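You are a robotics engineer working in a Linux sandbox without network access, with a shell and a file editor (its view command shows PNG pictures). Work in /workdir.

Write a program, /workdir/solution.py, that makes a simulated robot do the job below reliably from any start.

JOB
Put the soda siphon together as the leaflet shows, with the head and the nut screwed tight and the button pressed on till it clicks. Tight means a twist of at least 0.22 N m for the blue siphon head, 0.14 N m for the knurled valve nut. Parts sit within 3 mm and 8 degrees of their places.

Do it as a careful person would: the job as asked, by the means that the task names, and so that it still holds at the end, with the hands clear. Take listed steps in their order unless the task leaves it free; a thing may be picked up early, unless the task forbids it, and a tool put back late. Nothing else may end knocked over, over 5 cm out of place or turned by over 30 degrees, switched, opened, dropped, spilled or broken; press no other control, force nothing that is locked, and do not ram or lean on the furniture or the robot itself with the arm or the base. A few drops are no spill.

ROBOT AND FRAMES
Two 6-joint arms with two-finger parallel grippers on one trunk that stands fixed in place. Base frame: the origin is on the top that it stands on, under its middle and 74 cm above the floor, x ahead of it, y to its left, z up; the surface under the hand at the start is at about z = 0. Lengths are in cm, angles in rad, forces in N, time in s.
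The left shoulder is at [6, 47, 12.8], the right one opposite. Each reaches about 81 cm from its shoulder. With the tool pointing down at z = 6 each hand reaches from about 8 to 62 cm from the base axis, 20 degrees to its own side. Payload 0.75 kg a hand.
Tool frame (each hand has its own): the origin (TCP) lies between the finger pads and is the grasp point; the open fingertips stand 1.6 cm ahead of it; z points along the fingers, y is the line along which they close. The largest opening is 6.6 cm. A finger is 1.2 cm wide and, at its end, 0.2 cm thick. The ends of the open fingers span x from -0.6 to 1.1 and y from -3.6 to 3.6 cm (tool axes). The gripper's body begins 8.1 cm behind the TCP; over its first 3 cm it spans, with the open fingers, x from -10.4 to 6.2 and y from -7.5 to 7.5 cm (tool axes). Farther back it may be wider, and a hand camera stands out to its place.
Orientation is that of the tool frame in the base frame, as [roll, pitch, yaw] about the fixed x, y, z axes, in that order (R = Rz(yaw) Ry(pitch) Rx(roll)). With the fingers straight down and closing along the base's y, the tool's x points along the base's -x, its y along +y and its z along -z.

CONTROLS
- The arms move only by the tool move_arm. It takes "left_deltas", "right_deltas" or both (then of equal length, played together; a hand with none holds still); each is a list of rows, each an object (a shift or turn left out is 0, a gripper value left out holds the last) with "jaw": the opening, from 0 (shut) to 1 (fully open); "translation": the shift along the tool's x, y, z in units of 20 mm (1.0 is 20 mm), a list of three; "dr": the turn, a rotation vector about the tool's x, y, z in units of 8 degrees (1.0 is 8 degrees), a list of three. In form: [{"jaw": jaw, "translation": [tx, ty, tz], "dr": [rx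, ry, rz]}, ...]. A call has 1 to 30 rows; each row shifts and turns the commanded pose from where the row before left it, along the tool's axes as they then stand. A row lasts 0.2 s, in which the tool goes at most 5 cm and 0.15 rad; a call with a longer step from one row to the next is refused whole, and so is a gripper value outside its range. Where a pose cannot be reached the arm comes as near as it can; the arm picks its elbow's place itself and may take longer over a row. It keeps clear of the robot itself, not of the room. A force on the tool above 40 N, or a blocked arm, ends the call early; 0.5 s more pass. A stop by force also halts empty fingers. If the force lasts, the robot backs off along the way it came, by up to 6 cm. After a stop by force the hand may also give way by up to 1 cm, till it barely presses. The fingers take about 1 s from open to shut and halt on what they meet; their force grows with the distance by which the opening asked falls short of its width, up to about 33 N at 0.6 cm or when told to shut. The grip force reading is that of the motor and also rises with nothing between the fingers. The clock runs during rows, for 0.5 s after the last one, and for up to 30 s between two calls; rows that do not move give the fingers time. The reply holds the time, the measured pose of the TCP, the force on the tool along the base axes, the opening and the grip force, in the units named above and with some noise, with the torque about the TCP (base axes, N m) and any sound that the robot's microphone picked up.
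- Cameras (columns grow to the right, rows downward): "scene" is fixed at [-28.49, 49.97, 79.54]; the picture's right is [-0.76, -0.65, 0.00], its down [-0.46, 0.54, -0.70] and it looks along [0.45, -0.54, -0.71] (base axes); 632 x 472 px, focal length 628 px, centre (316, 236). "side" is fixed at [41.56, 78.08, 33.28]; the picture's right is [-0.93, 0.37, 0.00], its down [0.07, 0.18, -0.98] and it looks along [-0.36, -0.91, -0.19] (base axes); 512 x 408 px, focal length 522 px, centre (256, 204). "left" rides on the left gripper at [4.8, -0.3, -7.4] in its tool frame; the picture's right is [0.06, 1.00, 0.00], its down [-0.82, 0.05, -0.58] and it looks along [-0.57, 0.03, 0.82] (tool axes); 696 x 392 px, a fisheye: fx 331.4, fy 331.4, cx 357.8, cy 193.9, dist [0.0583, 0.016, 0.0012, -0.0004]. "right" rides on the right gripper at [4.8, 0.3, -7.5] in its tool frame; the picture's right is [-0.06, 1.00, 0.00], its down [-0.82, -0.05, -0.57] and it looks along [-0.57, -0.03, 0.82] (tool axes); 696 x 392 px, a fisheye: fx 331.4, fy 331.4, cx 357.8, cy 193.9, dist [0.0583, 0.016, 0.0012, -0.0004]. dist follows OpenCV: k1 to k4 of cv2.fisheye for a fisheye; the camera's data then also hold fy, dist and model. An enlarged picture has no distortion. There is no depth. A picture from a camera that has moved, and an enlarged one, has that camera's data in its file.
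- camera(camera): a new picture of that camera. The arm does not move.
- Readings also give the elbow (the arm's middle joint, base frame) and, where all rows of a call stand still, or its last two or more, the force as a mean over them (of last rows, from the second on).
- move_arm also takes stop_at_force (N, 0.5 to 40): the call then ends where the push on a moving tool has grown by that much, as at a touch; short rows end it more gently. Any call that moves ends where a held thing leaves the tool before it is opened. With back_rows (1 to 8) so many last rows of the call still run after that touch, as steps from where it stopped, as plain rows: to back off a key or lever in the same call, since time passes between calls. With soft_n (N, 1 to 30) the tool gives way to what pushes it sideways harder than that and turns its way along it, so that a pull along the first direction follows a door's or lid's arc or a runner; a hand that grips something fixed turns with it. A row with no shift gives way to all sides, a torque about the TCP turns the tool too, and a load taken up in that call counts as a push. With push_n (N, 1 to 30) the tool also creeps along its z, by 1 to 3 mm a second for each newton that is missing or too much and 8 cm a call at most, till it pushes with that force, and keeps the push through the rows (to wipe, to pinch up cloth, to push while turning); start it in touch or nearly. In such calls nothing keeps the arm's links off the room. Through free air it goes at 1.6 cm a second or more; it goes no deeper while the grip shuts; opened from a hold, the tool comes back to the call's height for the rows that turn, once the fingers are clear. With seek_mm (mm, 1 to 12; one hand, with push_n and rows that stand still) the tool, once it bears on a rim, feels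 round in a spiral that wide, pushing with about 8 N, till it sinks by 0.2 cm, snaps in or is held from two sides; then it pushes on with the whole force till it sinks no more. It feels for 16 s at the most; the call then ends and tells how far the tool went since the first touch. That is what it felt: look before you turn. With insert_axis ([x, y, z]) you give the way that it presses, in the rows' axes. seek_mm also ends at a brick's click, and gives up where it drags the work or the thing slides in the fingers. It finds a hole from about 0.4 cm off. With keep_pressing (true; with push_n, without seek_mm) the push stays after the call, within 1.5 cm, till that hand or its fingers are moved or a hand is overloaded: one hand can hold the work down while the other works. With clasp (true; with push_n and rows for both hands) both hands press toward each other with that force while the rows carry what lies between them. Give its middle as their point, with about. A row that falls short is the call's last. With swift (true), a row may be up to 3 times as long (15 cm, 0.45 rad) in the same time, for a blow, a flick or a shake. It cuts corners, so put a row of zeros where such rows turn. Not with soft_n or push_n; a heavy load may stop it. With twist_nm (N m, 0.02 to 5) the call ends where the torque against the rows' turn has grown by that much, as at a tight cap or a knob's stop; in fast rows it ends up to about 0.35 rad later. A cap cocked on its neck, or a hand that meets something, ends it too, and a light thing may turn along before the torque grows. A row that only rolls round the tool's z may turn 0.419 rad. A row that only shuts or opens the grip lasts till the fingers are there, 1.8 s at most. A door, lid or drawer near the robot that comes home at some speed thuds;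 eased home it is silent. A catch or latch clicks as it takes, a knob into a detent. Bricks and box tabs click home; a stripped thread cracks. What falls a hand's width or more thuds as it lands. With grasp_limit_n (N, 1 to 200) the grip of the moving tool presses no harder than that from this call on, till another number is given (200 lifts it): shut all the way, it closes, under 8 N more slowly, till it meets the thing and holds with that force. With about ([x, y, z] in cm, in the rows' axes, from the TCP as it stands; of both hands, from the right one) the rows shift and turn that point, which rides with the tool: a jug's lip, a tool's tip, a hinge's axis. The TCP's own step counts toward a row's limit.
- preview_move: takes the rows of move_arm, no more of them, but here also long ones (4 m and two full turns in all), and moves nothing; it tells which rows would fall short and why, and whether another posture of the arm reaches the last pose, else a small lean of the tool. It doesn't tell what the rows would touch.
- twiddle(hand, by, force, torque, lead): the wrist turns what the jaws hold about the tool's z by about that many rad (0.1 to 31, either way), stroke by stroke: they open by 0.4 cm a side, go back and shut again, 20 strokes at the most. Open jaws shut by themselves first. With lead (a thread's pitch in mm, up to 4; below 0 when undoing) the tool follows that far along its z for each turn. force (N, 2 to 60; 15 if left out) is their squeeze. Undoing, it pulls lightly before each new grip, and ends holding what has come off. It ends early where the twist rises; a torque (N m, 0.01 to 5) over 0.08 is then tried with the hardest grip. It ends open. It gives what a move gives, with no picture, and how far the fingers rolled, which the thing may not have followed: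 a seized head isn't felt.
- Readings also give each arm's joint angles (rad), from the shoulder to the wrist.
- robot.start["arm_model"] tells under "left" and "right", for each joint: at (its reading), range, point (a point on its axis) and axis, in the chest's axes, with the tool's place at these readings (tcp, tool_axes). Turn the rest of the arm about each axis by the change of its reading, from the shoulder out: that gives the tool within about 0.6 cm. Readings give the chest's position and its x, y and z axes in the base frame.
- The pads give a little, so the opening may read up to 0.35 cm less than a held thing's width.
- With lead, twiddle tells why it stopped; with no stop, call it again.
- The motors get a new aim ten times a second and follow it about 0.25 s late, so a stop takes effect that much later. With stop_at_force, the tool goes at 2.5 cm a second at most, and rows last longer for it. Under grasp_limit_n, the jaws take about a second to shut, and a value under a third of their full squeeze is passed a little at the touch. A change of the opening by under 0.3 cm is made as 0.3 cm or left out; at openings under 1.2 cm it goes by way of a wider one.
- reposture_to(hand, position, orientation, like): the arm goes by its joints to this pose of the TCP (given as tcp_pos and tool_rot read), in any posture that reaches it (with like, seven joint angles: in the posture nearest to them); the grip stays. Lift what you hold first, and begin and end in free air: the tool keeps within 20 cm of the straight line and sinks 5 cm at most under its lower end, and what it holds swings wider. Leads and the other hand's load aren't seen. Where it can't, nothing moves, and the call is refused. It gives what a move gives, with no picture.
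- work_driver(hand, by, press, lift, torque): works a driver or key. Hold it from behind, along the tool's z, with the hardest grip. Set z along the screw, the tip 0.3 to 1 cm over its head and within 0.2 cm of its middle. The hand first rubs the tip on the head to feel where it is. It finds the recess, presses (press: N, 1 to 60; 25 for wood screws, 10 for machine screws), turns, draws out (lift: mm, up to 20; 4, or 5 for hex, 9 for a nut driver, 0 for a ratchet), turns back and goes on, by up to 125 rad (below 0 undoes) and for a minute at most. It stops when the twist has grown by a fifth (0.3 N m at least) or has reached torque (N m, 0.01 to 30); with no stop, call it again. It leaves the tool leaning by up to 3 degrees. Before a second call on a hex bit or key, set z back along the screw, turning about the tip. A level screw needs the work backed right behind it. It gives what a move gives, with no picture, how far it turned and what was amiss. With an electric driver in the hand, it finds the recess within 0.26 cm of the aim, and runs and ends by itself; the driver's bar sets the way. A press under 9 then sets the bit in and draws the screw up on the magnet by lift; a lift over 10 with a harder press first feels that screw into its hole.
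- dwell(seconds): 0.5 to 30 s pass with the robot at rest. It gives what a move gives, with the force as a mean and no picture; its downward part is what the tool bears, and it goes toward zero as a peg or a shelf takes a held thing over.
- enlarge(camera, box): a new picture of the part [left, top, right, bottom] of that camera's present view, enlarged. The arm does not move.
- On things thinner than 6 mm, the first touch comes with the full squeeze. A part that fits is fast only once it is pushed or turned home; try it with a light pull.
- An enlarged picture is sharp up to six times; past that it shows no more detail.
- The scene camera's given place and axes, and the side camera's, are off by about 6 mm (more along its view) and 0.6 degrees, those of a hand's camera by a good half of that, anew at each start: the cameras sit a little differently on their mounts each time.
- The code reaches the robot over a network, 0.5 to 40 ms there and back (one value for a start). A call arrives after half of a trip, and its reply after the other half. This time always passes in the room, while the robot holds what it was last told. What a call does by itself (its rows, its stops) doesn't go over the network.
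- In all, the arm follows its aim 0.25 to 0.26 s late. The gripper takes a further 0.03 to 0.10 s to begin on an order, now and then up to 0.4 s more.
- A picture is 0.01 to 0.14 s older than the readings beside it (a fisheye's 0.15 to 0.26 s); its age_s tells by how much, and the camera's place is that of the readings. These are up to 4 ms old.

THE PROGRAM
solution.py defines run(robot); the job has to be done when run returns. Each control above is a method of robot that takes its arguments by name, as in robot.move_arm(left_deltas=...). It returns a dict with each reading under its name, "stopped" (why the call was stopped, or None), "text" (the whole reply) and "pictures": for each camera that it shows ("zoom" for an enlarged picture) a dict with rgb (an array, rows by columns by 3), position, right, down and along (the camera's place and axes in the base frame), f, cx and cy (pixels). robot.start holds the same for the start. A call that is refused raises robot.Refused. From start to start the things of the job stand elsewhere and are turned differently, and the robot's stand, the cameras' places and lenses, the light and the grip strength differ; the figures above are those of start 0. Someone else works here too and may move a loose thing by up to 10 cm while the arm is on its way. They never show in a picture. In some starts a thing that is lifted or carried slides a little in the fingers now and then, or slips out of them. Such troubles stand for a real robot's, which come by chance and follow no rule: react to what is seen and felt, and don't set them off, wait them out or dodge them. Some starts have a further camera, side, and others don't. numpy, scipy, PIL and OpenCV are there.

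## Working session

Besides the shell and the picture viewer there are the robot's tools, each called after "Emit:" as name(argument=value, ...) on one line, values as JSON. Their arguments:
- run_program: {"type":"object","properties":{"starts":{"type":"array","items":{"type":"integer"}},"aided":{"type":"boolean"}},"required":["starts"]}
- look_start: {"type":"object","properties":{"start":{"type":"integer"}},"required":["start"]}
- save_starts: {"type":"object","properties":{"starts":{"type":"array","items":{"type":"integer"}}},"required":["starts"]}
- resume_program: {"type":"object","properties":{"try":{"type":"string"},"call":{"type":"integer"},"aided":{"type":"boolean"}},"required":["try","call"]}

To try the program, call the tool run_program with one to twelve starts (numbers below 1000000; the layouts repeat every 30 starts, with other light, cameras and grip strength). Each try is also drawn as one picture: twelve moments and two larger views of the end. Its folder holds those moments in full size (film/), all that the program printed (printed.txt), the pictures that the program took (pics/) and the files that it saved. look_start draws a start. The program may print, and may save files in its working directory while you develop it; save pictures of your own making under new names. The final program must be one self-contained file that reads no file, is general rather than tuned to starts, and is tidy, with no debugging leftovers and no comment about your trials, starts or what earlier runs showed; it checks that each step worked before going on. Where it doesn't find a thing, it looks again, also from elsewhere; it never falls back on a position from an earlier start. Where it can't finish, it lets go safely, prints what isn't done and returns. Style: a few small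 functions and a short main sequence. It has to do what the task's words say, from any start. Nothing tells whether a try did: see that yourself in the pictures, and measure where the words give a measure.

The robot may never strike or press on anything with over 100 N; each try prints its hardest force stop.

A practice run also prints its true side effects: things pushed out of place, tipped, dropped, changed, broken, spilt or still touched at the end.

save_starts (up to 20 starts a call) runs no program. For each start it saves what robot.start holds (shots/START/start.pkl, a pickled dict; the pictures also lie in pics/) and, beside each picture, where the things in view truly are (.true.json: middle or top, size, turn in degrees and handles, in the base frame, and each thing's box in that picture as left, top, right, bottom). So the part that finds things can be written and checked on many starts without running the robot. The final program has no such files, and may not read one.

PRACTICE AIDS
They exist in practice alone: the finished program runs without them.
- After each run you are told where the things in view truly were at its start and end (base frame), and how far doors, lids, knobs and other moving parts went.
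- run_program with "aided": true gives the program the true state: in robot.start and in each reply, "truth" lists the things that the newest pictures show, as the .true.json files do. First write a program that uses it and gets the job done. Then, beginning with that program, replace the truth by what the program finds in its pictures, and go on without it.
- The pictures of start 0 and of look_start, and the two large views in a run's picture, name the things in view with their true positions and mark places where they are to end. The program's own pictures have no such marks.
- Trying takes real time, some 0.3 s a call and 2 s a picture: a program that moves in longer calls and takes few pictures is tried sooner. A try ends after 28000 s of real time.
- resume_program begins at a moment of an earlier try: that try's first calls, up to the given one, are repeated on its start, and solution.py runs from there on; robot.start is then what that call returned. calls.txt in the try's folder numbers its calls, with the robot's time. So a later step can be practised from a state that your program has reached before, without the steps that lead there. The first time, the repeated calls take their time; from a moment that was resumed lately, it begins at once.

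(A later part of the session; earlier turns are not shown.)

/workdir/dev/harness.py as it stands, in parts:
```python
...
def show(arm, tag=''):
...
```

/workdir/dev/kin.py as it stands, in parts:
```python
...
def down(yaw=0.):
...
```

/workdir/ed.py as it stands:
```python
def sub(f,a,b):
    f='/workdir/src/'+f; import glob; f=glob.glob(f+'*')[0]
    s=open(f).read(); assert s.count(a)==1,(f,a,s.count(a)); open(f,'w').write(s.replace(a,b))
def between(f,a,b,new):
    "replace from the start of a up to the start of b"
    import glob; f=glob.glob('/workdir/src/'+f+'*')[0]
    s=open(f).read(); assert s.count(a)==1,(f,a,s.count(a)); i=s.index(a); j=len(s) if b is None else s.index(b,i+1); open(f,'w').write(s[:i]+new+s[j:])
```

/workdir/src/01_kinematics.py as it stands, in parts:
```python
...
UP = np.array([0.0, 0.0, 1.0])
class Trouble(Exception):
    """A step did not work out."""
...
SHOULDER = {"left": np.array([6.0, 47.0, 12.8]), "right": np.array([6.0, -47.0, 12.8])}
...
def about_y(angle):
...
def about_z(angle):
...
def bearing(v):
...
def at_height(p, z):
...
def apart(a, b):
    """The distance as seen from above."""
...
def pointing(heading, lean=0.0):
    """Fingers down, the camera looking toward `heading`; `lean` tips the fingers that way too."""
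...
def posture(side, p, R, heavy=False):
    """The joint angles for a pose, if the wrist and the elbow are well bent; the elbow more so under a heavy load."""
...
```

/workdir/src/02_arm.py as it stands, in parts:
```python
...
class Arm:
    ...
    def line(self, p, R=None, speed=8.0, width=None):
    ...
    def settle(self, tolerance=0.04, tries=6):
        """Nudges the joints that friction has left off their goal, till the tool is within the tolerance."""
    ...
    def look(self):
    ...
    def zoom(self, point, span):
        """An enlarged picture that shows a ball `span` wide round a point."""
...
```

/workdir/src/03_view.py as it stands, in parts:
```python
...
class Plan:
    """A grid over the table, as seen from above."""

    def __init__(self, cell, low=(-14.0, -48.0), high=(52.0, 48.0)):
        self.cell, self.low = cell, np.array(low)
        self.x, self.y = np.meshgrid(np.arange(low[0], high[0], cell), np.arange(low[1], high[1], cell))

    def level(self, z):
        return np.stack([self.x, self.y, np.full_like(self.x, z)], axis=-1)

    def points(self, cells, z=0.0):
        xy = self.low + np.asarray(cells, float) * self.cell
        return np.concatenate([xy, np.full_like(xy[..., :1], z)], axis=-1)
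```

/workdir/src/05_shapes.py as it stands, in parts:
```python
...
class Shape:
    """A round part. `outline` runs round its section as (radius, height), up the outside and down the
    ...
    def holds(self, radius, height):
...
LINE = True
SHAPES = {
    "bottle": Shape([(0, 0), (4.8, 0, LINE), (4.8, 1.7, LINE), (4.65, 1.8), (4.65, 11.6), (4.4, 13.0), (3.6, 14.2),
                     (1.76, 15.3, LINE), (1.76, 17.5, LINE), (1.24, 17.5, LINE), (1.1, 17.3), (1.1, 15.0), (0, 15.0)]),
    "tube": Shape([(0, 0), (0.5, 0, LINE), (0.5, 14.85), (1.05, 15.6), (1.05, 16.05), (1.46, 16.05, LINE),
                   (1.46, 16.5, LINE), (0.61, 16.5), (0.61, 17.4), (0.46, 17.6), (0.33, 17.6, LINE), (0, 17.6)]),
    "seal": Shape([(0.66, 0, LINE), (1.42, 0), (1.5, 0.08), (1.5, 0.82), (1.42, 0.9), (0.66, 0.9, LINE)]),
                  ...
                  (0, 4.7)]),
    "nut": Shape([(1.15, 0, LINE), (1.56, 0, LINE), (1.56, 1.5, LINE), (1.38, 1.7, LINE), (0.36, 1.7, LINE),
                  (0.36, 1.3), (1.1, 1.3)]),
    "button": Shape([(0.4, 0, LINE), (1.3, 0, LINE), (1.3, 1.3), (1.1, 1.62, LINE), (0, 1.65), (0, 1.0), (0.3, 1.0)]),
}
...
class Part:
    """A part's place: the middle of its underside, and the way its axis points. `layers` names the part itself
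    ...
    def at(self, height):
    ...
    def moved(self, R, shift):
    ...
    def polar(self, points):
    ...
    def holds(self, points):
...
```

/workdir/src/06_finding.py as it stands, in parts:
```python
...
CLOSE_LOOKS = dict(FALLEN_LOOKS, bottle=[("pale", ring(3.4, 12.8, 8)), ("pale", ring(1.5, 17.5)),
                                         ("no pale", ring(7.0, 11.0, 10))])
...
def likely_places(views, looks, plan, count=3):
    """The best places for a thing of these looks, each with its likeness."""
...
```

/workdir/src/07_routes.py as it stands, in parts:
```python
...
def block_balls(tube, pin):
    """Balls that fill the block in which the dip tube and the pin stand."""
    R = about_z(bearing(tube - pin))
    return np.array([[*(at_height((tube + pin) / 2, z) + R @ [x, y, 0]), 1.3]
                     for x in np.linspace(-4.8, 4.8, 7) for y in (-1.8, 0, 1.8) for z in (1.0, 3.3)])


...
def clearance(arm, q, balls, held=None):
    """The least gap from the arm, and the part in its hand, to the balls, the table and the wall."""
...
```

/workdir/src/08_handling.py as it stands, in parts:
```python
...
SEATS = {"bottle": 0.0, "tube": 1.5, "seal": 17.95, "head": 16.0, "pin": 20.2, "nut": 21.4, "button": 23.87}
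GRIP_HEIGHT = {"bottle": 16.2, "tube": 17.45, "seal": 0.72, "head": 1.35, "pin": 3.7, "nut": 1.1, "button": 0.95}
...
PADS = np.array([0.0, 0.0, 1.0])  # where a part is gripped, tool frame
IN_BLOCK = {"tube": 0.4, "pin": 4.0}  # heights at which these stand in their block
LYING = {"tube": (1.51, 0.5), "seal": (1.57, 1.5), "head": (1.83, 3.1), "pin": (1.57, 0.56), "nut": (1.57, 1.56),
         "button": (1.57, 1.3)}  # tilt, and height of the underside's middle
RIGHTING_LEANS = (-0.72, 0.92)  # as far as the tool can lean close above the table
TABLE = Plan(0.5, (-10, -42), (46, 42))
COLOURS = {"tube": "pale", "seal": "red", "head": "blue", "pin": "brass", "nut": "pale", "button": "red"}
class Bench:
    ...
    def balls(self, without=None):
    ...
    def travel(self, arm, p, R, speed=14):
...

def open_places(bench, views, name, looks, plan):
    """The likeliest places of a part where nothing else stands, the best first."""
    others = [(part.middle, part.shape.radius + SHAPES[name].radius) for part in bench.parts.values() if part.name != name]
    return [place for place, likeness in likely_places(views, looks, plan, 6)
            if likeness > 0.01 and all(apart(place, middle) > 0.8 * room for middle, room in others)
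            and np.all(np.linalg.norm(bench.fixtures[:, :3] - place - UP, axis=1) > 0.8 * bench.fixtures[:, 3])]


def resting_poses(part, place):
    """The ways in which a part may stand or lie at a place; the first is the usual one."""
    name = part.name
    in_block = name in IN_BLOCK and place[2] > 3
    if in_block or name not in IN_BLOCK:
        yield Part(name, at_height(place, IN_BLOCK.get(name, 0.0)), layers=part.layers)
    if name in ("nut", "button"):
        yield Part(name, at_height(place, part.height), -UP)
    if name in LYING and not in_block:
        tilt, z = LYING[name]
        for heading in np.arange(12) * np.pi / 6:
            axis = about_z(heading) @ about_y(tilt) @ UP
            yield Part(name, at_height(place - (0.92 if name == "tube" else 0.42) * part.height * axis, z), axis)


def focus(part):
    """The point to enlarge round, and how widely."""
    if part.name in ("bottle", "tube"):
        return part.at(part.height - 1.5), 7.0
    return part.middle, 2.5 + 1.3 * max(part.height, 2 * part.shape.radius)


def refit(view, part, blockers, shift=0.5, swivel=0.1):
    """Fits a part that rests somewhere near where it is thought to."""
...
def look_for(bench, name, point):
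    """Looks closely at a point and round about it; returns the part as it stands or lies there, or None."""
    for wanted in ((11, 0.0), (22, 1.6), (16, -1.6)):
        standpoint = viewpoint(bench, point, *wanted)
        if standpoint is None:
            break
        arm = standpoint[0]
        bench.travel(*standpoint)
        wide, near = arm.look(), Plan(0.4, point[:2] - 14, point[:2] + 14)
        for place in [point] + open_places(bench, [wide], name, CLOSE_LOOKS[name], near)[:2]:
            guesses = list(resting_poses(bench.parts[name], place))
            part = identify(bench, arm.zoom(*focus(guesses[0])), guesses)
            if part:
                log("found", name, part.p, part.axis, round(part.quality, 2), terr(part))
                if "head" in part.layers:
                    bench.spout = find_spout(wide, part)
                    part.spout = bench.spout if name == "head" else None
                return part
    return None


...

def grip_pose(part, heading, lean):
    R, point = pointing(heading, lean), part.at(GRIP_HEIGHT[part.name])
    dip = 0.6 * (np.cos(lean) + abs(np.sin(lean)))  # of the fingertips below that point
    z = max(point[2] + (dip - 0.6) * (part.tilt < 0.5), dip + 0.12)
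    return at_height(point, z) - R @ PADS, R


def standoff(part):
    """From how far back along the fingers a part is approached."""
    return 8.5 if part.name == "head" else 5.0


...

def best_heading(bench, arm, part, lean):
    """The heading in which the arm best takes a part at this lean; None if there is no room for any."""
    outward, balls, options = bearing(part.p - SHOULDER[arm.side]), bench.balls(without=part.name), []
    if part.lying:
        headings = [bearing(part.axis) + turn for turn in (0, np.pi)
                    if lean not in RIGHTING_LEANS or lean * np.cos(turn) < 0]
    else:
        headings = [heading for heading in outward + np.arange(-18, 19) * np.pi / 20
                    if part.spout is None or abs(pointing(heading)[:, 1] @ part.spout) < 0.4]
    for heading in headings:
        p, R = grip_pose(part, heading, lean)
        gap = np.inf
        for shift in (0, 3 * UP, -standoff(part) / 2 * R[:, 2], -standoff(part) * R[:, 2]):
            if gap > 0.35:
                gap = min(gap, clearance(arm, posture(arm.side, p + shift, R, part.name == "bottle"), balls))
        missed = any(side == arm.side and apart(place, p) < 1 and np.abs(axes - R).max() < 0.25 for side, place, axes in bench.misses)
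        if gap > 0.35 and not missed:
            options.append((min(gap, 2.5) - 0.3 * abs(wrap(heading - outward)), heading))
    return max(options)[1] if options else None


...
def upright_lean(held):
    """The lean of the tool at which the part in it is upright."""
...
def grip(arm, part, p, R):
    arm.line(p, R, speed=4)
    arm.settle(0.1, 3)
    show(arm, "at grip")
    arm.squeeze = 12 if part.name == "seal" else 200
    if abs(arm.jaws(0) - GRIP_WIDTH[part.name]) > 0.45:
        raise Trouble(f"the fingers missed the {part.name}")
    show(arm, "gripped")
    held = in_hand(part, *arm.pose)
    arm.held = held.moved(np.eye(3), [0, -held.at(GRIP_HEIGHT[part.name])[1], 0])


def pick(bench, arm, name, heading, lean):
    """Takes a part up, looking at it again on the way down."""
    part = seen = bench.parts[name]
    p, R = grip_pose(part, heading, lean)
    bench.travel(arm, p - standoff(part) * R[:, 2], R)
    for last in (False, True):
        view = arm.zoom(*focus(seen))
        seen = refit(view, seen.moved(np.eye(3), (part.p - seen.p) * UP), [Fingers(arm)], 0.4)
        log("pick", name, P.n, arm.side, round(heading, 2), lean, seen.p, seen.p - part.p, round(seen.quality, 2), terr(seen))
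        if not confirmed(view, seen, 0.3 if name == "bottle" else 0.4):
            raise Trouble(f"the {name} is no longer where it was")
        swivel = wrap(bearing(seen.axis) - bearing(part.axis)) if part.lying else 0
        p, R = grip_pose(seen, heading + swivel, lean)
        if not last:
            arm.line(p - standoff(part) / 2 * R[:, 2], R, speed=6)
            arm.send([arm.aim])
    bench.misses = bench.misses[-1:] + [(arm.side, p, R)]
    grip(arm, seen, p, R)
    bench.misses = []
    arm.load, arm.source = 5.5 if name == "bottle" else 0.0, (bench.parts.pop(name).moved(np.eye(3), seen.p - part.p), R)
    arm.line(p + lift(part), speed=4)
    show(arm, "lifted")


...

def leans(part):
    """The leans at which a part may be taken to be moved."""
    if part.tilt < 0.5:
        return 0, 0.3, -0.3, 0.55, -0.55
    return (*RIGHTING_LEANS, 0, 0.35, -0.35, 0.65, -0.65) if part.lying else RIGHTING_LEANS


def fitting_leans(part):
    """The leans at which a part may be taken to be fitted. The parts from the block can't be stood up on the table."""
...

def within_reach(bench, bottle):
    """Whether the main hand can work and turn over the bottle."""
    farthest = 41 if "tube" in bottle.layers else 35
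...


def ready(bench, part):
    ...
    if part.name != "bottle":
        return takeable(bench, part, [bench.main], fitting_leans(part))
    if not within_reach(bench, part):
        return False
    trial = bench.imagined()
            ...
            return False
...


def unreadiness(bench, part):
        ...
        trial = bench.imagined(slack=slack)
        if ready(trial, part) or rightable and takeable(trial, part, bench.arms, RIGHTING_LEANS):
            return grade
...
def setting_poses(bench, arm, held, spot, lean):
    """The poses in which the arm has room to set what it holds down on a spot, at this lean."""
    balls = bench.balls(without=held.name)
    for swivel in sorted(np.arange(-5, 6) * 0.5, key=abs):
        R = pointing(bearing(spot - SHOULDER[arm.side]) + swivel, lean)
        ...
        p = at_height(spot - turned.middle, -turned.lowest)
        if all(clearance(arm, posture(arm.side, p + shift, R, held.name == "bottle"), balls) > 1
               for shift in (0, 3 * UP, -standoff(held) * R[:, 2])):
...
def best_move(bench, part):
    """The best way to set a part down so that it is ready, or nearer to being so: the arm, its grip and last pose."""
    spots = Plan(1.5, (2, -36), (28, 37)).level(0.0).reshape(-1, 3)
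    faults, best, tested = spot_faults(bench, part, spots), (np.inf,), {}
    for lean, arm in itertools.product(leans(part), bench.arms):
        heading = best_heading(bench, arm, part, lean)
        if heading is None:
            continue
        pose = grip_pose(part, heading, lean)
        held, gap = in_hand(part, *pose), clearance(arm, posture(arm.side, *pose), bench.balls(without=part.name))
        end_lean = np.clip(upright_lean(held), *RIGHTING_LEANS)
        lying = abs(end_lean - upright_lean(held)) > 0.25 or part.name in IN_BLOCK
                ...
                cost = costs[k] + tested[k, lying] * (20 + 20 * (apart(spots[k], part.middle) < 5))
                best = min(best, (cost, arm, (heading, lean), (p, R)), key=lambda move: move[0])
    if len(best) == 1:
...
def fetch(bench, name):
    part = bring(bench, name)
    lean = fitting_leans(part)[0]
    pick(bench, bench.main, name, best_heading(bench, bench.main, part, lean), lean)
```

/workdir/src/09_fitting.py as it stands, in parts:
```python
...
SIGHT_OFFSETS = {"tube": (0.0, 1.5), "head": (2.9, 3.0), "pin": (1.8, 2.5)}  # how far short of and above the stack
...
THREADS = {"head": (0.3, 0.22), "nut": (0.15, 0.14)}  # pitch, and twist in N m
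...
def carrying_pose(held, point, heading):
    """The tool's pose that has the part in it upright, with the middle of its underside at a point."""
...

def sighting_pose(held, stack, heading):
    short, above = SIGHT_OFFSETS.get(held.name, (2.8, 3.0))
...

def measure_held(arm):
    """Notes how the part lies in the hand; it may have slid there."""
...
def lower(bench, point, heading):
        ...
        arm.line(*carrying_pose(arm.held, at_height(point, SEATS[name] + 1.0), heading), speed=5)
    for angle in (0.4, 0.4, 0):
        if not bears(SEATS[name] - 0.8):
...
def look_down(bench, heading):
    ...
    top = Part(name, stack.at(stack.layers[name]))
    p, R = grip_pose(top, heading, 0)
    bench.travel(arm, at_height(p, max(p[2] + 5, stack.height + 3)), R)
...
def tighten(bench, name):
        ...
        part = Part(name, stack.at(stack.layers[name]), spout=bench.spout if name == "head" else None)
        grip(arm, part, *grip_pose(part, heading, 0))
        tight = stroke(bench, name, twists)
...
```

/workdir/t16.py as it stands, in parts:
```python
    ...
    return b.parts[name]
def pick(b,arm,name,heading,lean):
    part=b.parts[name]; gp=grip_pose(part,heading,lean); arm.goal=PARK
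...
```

```bash
cd /workdir && cp -r src src_v3 && python3 - <<'E'
from ed import *
between('05','    "nut": Shape(','    "button": Shape','''    "nut": Shape([(1.07, 0, LINE), (1.47, 0, LINE), (1.56, 0.09), (1.56, 1.5, LINE), (1.38, 1.7, LINE), (0.36, 1.7, LINE),
                  (0.38, 1.4, LINE), (1.04, 1.4)]),
''')
# plans with a floor
sub('03','''    """A grid over the table, as seen from above."""

    def __init__(self, cell, low=(-14.0, -48.0), high=(52.0, 48.0)):
        self.cell, self.low = cell, np.array(low)
        self.x, self.y = np.meshgrid(np.arange(low[0], high[0], cell), np.arange(low[1], high[1], cell))

    def level(self, z):
        return np.stack([self.x, self.y, np.full_like(self.x, z)], axis=-1)

    def points(self, cells, z=0.0):
        xy = self.low + np.asarray(cells, float) * self.cell
        return np.concatenate([xy, np.full_like(xy[..., :1], z)], axis=-1)
''','''    """A grid on the table, or on another level."""

    def __init__(self, cell, low=(-14.0, -48.0), high=(52.0, 48.0), z=0.0):
        self.cell, self.low, self.z = cell, np.array(low), z
        self.x, self.y = np.meshgrid(np.arange(low[0], high[0], cell), np.arange(low[1], high[1], cell))
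        self.grid = np.stack([self.x, self.y, np.full_like(self.x, z)], axis=-1)

    def points(self, cells):
        xy = self.low + np.asarray(cells, float) * self.cell
        return np.concatenate([xy, np.full_like(xy[..., :1], self.z)], axis=-1)
''')
import glob
for f in glob.glob('src/*.py'):
    s=open(f).read(); open(f,'w').write(s.replace('.level(0.0)','.grid'))
sub('07','for z in (1.0, 3.3)])','for z in (1.0, 3.0)])')
sub('08','''IN_BLOCK = {"tube": 0.4, "pin": 4.0}''','''BLOCK_TOP = 4.0
IN_BLOCK = {"tube": 0.4, "pin": BLOCK_TOP}''')
sub('08','''RIGHTING_LEANS = (-0.72, 0.92)  # as far as the tool can lean close above the table
''','')
between('08','def open_places','def focus','''def open_places(bench, views, name, looks, plan):
    """The likeliest places of a part where nothing else stands, and something bears it; the best first."""
    others = [(part.middle, part.shape.radius + SHAPES[name].radius) for part in bench.parts.values() if part.name != name]

    def solid(point, share):
        return point[2] < 0 or np.any(np.linalg.norm(bench.fixtures[:, :3] - point, axis=1) < share * bench.fixtures[:, 3])

    return [place for place, likeness in likely_places(views, looks, plan, 6)
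            if likeness > 0.01 and all(apart(place, middle) > 0.8 * room for middle, room in others)
            and solid(place - UP, 1.2) and not solid(place + UP, 0.8)]


def resting_poses(part, place):
    """The ways in which a part may stand or lie at a place; the first is the usual one."""
    name, on_block = part.name, part.name in IN_BLOCK and place[2] > 3
    if on_block or name != "tube":
        yield Part(name, at_height(place, IN_BLOCK[name] if on_block else 0.0), layers=part.layers)
    if name in ("nut", "button"):
        yield Part(name, at_height(place, part.height), -UP)
    if name in LYING and not (on_block and name == "tube"):
        tilt, z = LYING[name]
        for heading in np.arange(12) * np.pi / 6:
            axis = about_z(heading) @ about_y(tilt) @ UP
            foot = place - (0.92 if name == "tube" else 0.42) * part.height * axis
            yield Part(name, at_height(foot, z + BLOCK_TOP * on_block), axis)


''')
sub('08','''        wide, near = arm.look(), Plan(0.4, point[:2] - 14, point[:2] + 14)
        for place in [point] + open_places(bench, [wide], name, CLOSE_LOOKS[name], near)[:2]:
''','''        wide, places = arm.look(), [point]
        for z in (BLOCK_TOP, 0.0) if name == "pin" else (0.0,):
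            places += open_places(bench, [wide], name, CLOSE_LOOKS[name], Plan(0.4, point[:2] - 14, point[:2] + 14, z))[:2]
        for place in places:
''')
between('08','def grip_pose','def standoff','''def grip_pose(part, heading, lean=0.0, lower=0.0):
    """The tool's pose for taking a part, if need be that much nearer to its foot than usual."""
    R, point = pointing(heading, lean), part.at(GRIP_HEIGHT[part.name] - lower)
    dip = 0.6 * np.cos(lean) + max(0.85 * np.sin(lean), -0.6 * np.sin(lean))  # of the fingertips below that point
    z = max(point[2] + (dip - 0.6) * (part.tilt < 0.5), BLOCK_TOP * (part.lowest > 3) + dip + 0.12)
    return at_height(point, z) - R @ PADS, R


def righting_leans(part):
    """As far as the tool can lean either way at a part on the table."""
    return (-0.72, 0.92) if part.name == "head" else (-0.7, 0.85)


''')
sub('08','def best_heading(bench, arm, part, lean):','def best_heading(bench, arm, part, lean, lower=0.0):')
sub('08','if lean not in RIGHTING_LEANS or','if lean not in righting_leans(part) or')
sub('08','''        p, R = grip_pose(part, heading, lean)
        gap = np.inf''','''        p, R = grip_pose(part, heading, lean, lower)
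        gap = np.inf''')
sub('08','''    arm.settle(0.1, 3)
    show(arm, "at grip")
''','''    arm.settle(0.1, 3)
    if arm.push > 3:  # the fingertips bear on something, which would hold them back
        arm.line(arm.pose[0] + 0.08 * UP, speed=4)
    show(arm, "at grip")
''')
sub('08','''    arm.held = held.moved(np.eye(3), [0, -held.at(GRIP_HEIGHT[part.name])[1], 0])
''','''    arm.held = held.moved(np.eye(3), [0, -held.at(held.polar(PADS)[1])[1], 0])
''')
between('08','def pick(','        seen = refit(view','''def pick(bench, arm, name, heading, lean, lower=0.0):
    """Takes a part up, looking at it again on the way down."""
    part = seen = bench.parts[name]
    p, R = grip_pose(part, heading, lean, lower)
    bench.travel(arm, p - standoff(part) * R[:, 2], R)
    for last in (False, True):
        point, span = focus(seen)
        view = arm.zoom(point - lower * seen.axis, span)
''')
sub('08','p, R = grip_pose(seen, heading + swivel, lean)','p, R = grip_pose(seen, heading + swivel, lean, lower)')
between('08','def leans(part):','def within_reach','''def holds(part):
    """The ways to take a part to move it: the tool's lean and, for a fallen tube, how far down its shaft."""
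    if part.tilt < 0.5:
        return [(lean,) for lean in (0, 0.3, -0.3, 0.55, -0.55)]
    leans = righting_leans(part) + (0, 0.35, -0.35, 0.65, -0.65) * part.lying
    return [(lean,) for lean in leans] + [(0, 8.0), (0, 15.5)] * (part.name == "tube")


def fitting_holds(part):
    """The ways to take a part to fit it. The parts from the block are not stood up on the table first."""
    if part.tilt < 0.5:
        return [(0,)]
    return [righting_leans(part)[1:]] if part.name in IN_BLOCK else []


def takeable(bench, part, arms, ways):
    return any(best_heading(bench, arm, part, *hold) is not None for hold in ways for arm in arms)


def accessible(bench, part):
    """Whether some hand gets at a part; a part that stands in the block is left to the main hand."""
    if part.name in IN_BLOCK and not part.lying:
        return takeable(bench, part, [bench.main], fitting_holds(part))
    return takeable(bench, part, bench.arms, holds(part))


''')
sub('08','''        return takeable(bench, part, [bench.main], fitting_leans(part))
    if not''','''        return takeable(bench, part, [bench.main], fitting_holds(part))
    if not''')
sub('08','takeable(trial, part, bench.arms, RIGHTING_LEANS)','takeable(trial, part, bench.arms, holds(part)[:2])')
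sub('08','''    balls = bench.balls(without=held.name)
    for swivel''','''    balls, long = bench.balls(without=held.name), held if held.name == "tube" else None
    for swivel''')
sub('08','held.name == "bottle"), balls) > 1','held.name == "bottle"), balls, long) > 1')
sub('08','''    for lean, arm in itertools.product(leans(part), bench.arms):
        heading = best_heading(bench, arm, part, lean)
        if heading is None:
            continue
        pose = grip_pose(part, heading, lean)
''','''    for hold, arm in itertools.product(holds(part), bench.arms):
        heading, lean = best_heading(bench, arm, part, *hold), hold[0]
        if heading is None:
            continue
        pose = grip_pose(part, heading, *hold)
''')
sub('08','np.clip(upright_lean(held), *RIGHTING_LEANS)','np.clip(upright_lean(held), *righting_leans(part))')
sub('08','(cost, arm, (heading, lean), (p, R))','(cost, arm, (heading, *hold), (p, R))')
sub('08','''    lean = fitting_leans(part)[0]
    pick(bench, bench.main, name, best_heading(bench, bench.main, part, lean), lean)''','''    hold = fitting_holds(part)[0]
    pick(bench, bench.main, name, best_heading(bench, bench.main, part, *hold), *hold)''')
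# fitting with a leaning hand
between('09','def sighting_pose','def measure_held','''def leaning(held):
    return abs(upright_lean(held)) > 0.35


def sighting_pose(held, stack, heading):
    """Near the top of the stack, to one side so that the part and the fingers don't hide it from the camera."""
    short, above = (-2.0 - 0.28 * held.height, 1.5) if leaning(held) else SIGHT_OFFSETS.get(held.name, (2.8, 3.0))
    return carrying_pose(held, stack.top + above * UP - short * pointing(heading)[:, 0], heading)


def fitting_heading(bench):
    """The heading in which the main hand sets its part on; a screw part starts with the wrist wound back."""
    arm, stack, held = bench.main, bench.parts["bottle"], bench.main.held
    for swivel in (2.7, 2.4, 2.1, 1.8, 1.5) * (held.name in THREADS) + (0.4, 0.9, -0.9, 1.4, -1.4, 1.9, -1.9, 2.4, -2.4):
        heading = bearing(stack.p - SHOULDER[arm.side]) + swivel
        poses = [carrying_pose(held, point, heading) for point in (stack.top + UP, stack.at(SEATS[held.name]))]
        if all(clearance(arm, posture(arm.side, *pose), bench.balls(without="bottle")) > 0.5
               for pose in (sighting_pose(held, stack, heading), *poses)):
            return heading
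    raise Trouble(f"the main arm can't hold the {held.name} over the bottle")


''')
sub('09','for angle in (0.4, 0.4, 0):','for angle in [0] if leaning(arm.held) else [0.4, 0.4, 0]:')
sub('09','grip_pose(top, heading, 0)','grip_pose(top, heading)')
sub('09','grip_pose(part, heading, 0)','grip_pose(part, heading)')
E
grep -n "RIGHTING\|leans(\|\.level(" src/*.py; grep -n "pointing(heading)\[:, 0\]" src/*; cat P.sh; cat t16.py
```

```text
src/08_handling.py:250:def righting_leans(part):
src/08_handling.py:270:                    if lean not in righting_leans(part) or lean * np.cos(turn) < 0]
src/08_handling.py:369:    leans = righting_leans(part) + (0, 0.35, -0.35, 0.65, -0.65) * part.lying
src/08_handling.py:377:    return [righting_leans(part)[1:]] if part.name in IN_BLOCK else []
src/08_handling.py:459:        end_lean = np.clip(upright_lean(held), *righting_leans(part))
src/09_fitting.py:36:    return carrying_pose(held, stack.top + above * UP - short * pointing(heading)[:, 0], heading)
#!/bin/bash
# offline planning on two cores: P.sh jit first last
cd /workdir; m=$(( ($2+$3)/2 ))
OMP_NUM_THREADS=1 timeout 560 python3 t16.py $1 $(seq $2 $m) > v/p0.txt 2>&1 &
OMP_NUM_THREADS=1 timeout 560 python3 t16.py $1 $(seq $((m+1)) $3) > v/p1.txt 2>&1; wait; cat v/p0.txt v/p1.txt | cut -c1-230
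# offline planning test on layouts from truth, with noise and random moves
exec(open('off.py').read())
def log(*a): pass
def layout(n):
    d={}
    for f in glob.glob(f'/workdir/shots/{n}/pics/*.true.json'):
        for t in json.load(open(f))['things']: d[t['name'].split()[-1]]=t
    return d
def make(n,rng,jit=0):
    d=layout(n); b=Bench.__new__(Bench); b.arms=[FakeArm('left'),FakeArm('right')]; b.parts={}; b.slack=0; b.rise=0; b.misses=[]
    for a in b.arms: a.goal=a.read=PARK
    C={k:np.array(d[k]['centre'],float) for k in LOOKS}
    tube,pin=C['tube'],C['pin']
    fx=[MAST,PLINTHS,block_balls(tube,pin)]
    if n not in(2,5,13,18,22):
        x0,y0=(d['leaflet']['centre'][0]-9.65,d['leaflet']['centre'][1]) if 'leaflet' in d else (max(c[0] for c in C.values())+6,0)
        fx.append(np.array([[x0+k,y,min(1.4*(k+1),28)-1.5,1.2] for k in range(19) for y in np.arange(y0-21,y0+21.1,2)]))
    b.fixtures=np.vstack(fx)
    for k in LOOKS: b.parts[k]=Part(k,at_height(C[k]+rng.normal(0,.15,3),IN_BLOCK.get(k,0)))
    ax=about_z(np.radians(d['head']['yaw']-92))@about_y(1.83)@UP
    sp=unit(np.cross(UP,ax))
    b.parts['head']=Part('head',at_height(C['head']-3.2*ax-1.75*sp,3.1),ax,spout=sp)
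    for _ in range(jit):
        k=rng.choice(['bottle','seal','head','nut','button']); P0=b.parts[k]
        for _ in range(100):
            Q=P0.moved(np.eye(3),about_z(rng.uniform(0,6.3))[:,0]*rng.uniform(5,10))
            if k=='head': T=about_z(rng.uniform(0,6.3)); Q=Q.moved(T,Q.middle-T@Q.middle)
            o=b.balls(without=k); q=Q.balls()
            if (np.linalg.norm(o[:,None,:3]-q[None,:,:3],axis=-1)-o[:,None,3]-q[None,:,3]).min()>1 and -6<Q.p[0]<36 and abs(Q.p[1])<39: b.parts[k]=Q; break
    b.main,b.helper=sorted(b.arms, key=lambda arm: apart(SHOULDER[arm.side], tube)); b.main.wall=np.inf; b.helper.wall=57+32.2-abs(tube[1])
    return b
S=[]
def find(b,name):
    if not viewpoint(b,focus(b.parts[name])[0],11,0): raise Trouble('NOVIEW '+name)
    return b.parts[name]
def pick(b,arm,name,heading,lean):
    part=b.parts[name]; gp=grip_pose(part,heading,lean); arm.goal=PARK
    route(arm,gp[0]-standoff(part)*gp[1][:,2],gp[1],b.balls(),14)
    g=clearance(arm,posture(arm.side,*gp),b.balls(without=name))
    arm.held=in_hand(part,*gp); del b.parts[name]; arm.goal=inverse(arm.side,gp[0]+lift(part),gp[1])
    S.append(f"{name[:4]}:{'M' if arm is b.main else 'H'}{lean:.1f}"+(f"!{g:.1f}" if g<.8 else ''))
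def put(b,arm,p,R):
    route(arm,p+lift(arm.held),R,b.balls(),10); part=b.parts[arm.held.name]=settled(arm.held.moved(R,p+RNG.normal(0,.2,3)*[1,1,0])); arm.held=None
    S[-1]+=f">({part.p[0]:.0f},{part.p[1]:.0f}){'L' if part.lying else ''}"
if __name__=='__main__':
  jit=int(sys.argv[1])
  for n in map(int,sys.argv[2:]):
    RNG=np.random.default_rng(n+100*jit); b=make(n%30,RNG,jit); S.clear(); t0=time.time()
    try:
        bring(b,'bottle')
        for name in list(SEATS)[1:]:
            fetch(b,name); S[-1]=S[-1][S[-1].index('!'):]+name if '!' in S[-1] else ''
            h=fitting_heading(b); route(b.main,*sighting_pose(b.main.held,b.parts['bottle'],h),b.balls(),10)
            b.main.held=None; b.parts['bottle'].layers[name]=SEATS[name]
    except Trouble as e: S.append('FAIL '+str(e))
    print(n,' '.join(s for s in S if s),'| %.0fs'%(time.time()-t0),flush=True)
```

```bash
cd /workdir && ls && wc -l src/*.py && cat b.sh && cat P.sh
```

```text
L.sh
P.sh
S.py
__pycache__
b.sh
ba.py
calls.py
design.py
dev
e1.py
e2.py
e3.py
e4.py
e5.py
ed.py
fitk.py
fitl.py
mont.py
off.py
pics
prof.py
runs
shots
solution.py
src
src_v1
src_v2
src_v3
start0
t1.py
t10.py
t11.py
t12.py
t13.py
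t14.py
t15.py
t16.py
t17.py
t18.py
t19.py
t2.py
t20.py
t21.py
t22.py
t23.py
t24.py
t25.py
t26.py
t27.py
t28.py
t29.py
t3.py
t30.py
t31.py
t32.py
t33.py
t34.py
t35.py
t36.py
t37.py
t38.py
t4.py
t5.py
t6.py
t7.py
t8.py
t9.py
v
  158 src/01_kinematics.py
  218 src/02_arm.py
   75 src/03_view.py
   95 src/04_calibrate.py
  259 src/05_shapes.py
   73 src/06_finding.py
  135 src/07_routes.py
  508 src/08_handling.py
  283 src/09_fitting.py
   24 src/10_main.py
 1828 total
#!/bin/bash
# dev build: src/0*.py + harness + experiment
cd /workdir; cat src/[01]*.py dev/harness.py "$@" > solution.py; python3 -m py_compile solution.py
#!/bin/bash
# offline planning on two cores: P.sh jit first last
cd /workdir; m=$(( ($2+$3)/2 ))
OMP_NUM_THREADS=1 timeout 560 python3 t16.py $1 $(seq $2 $m) > v/p0.txt 2>&1 &
OMP_NUM_THREADS=1 timeout 560 python3 t16.py $1 $(seq $((m+1)) $3) > v/p1.txt 2>&1; wait; cat v/p0.txt v/p1.txt | cut -c1-230
```

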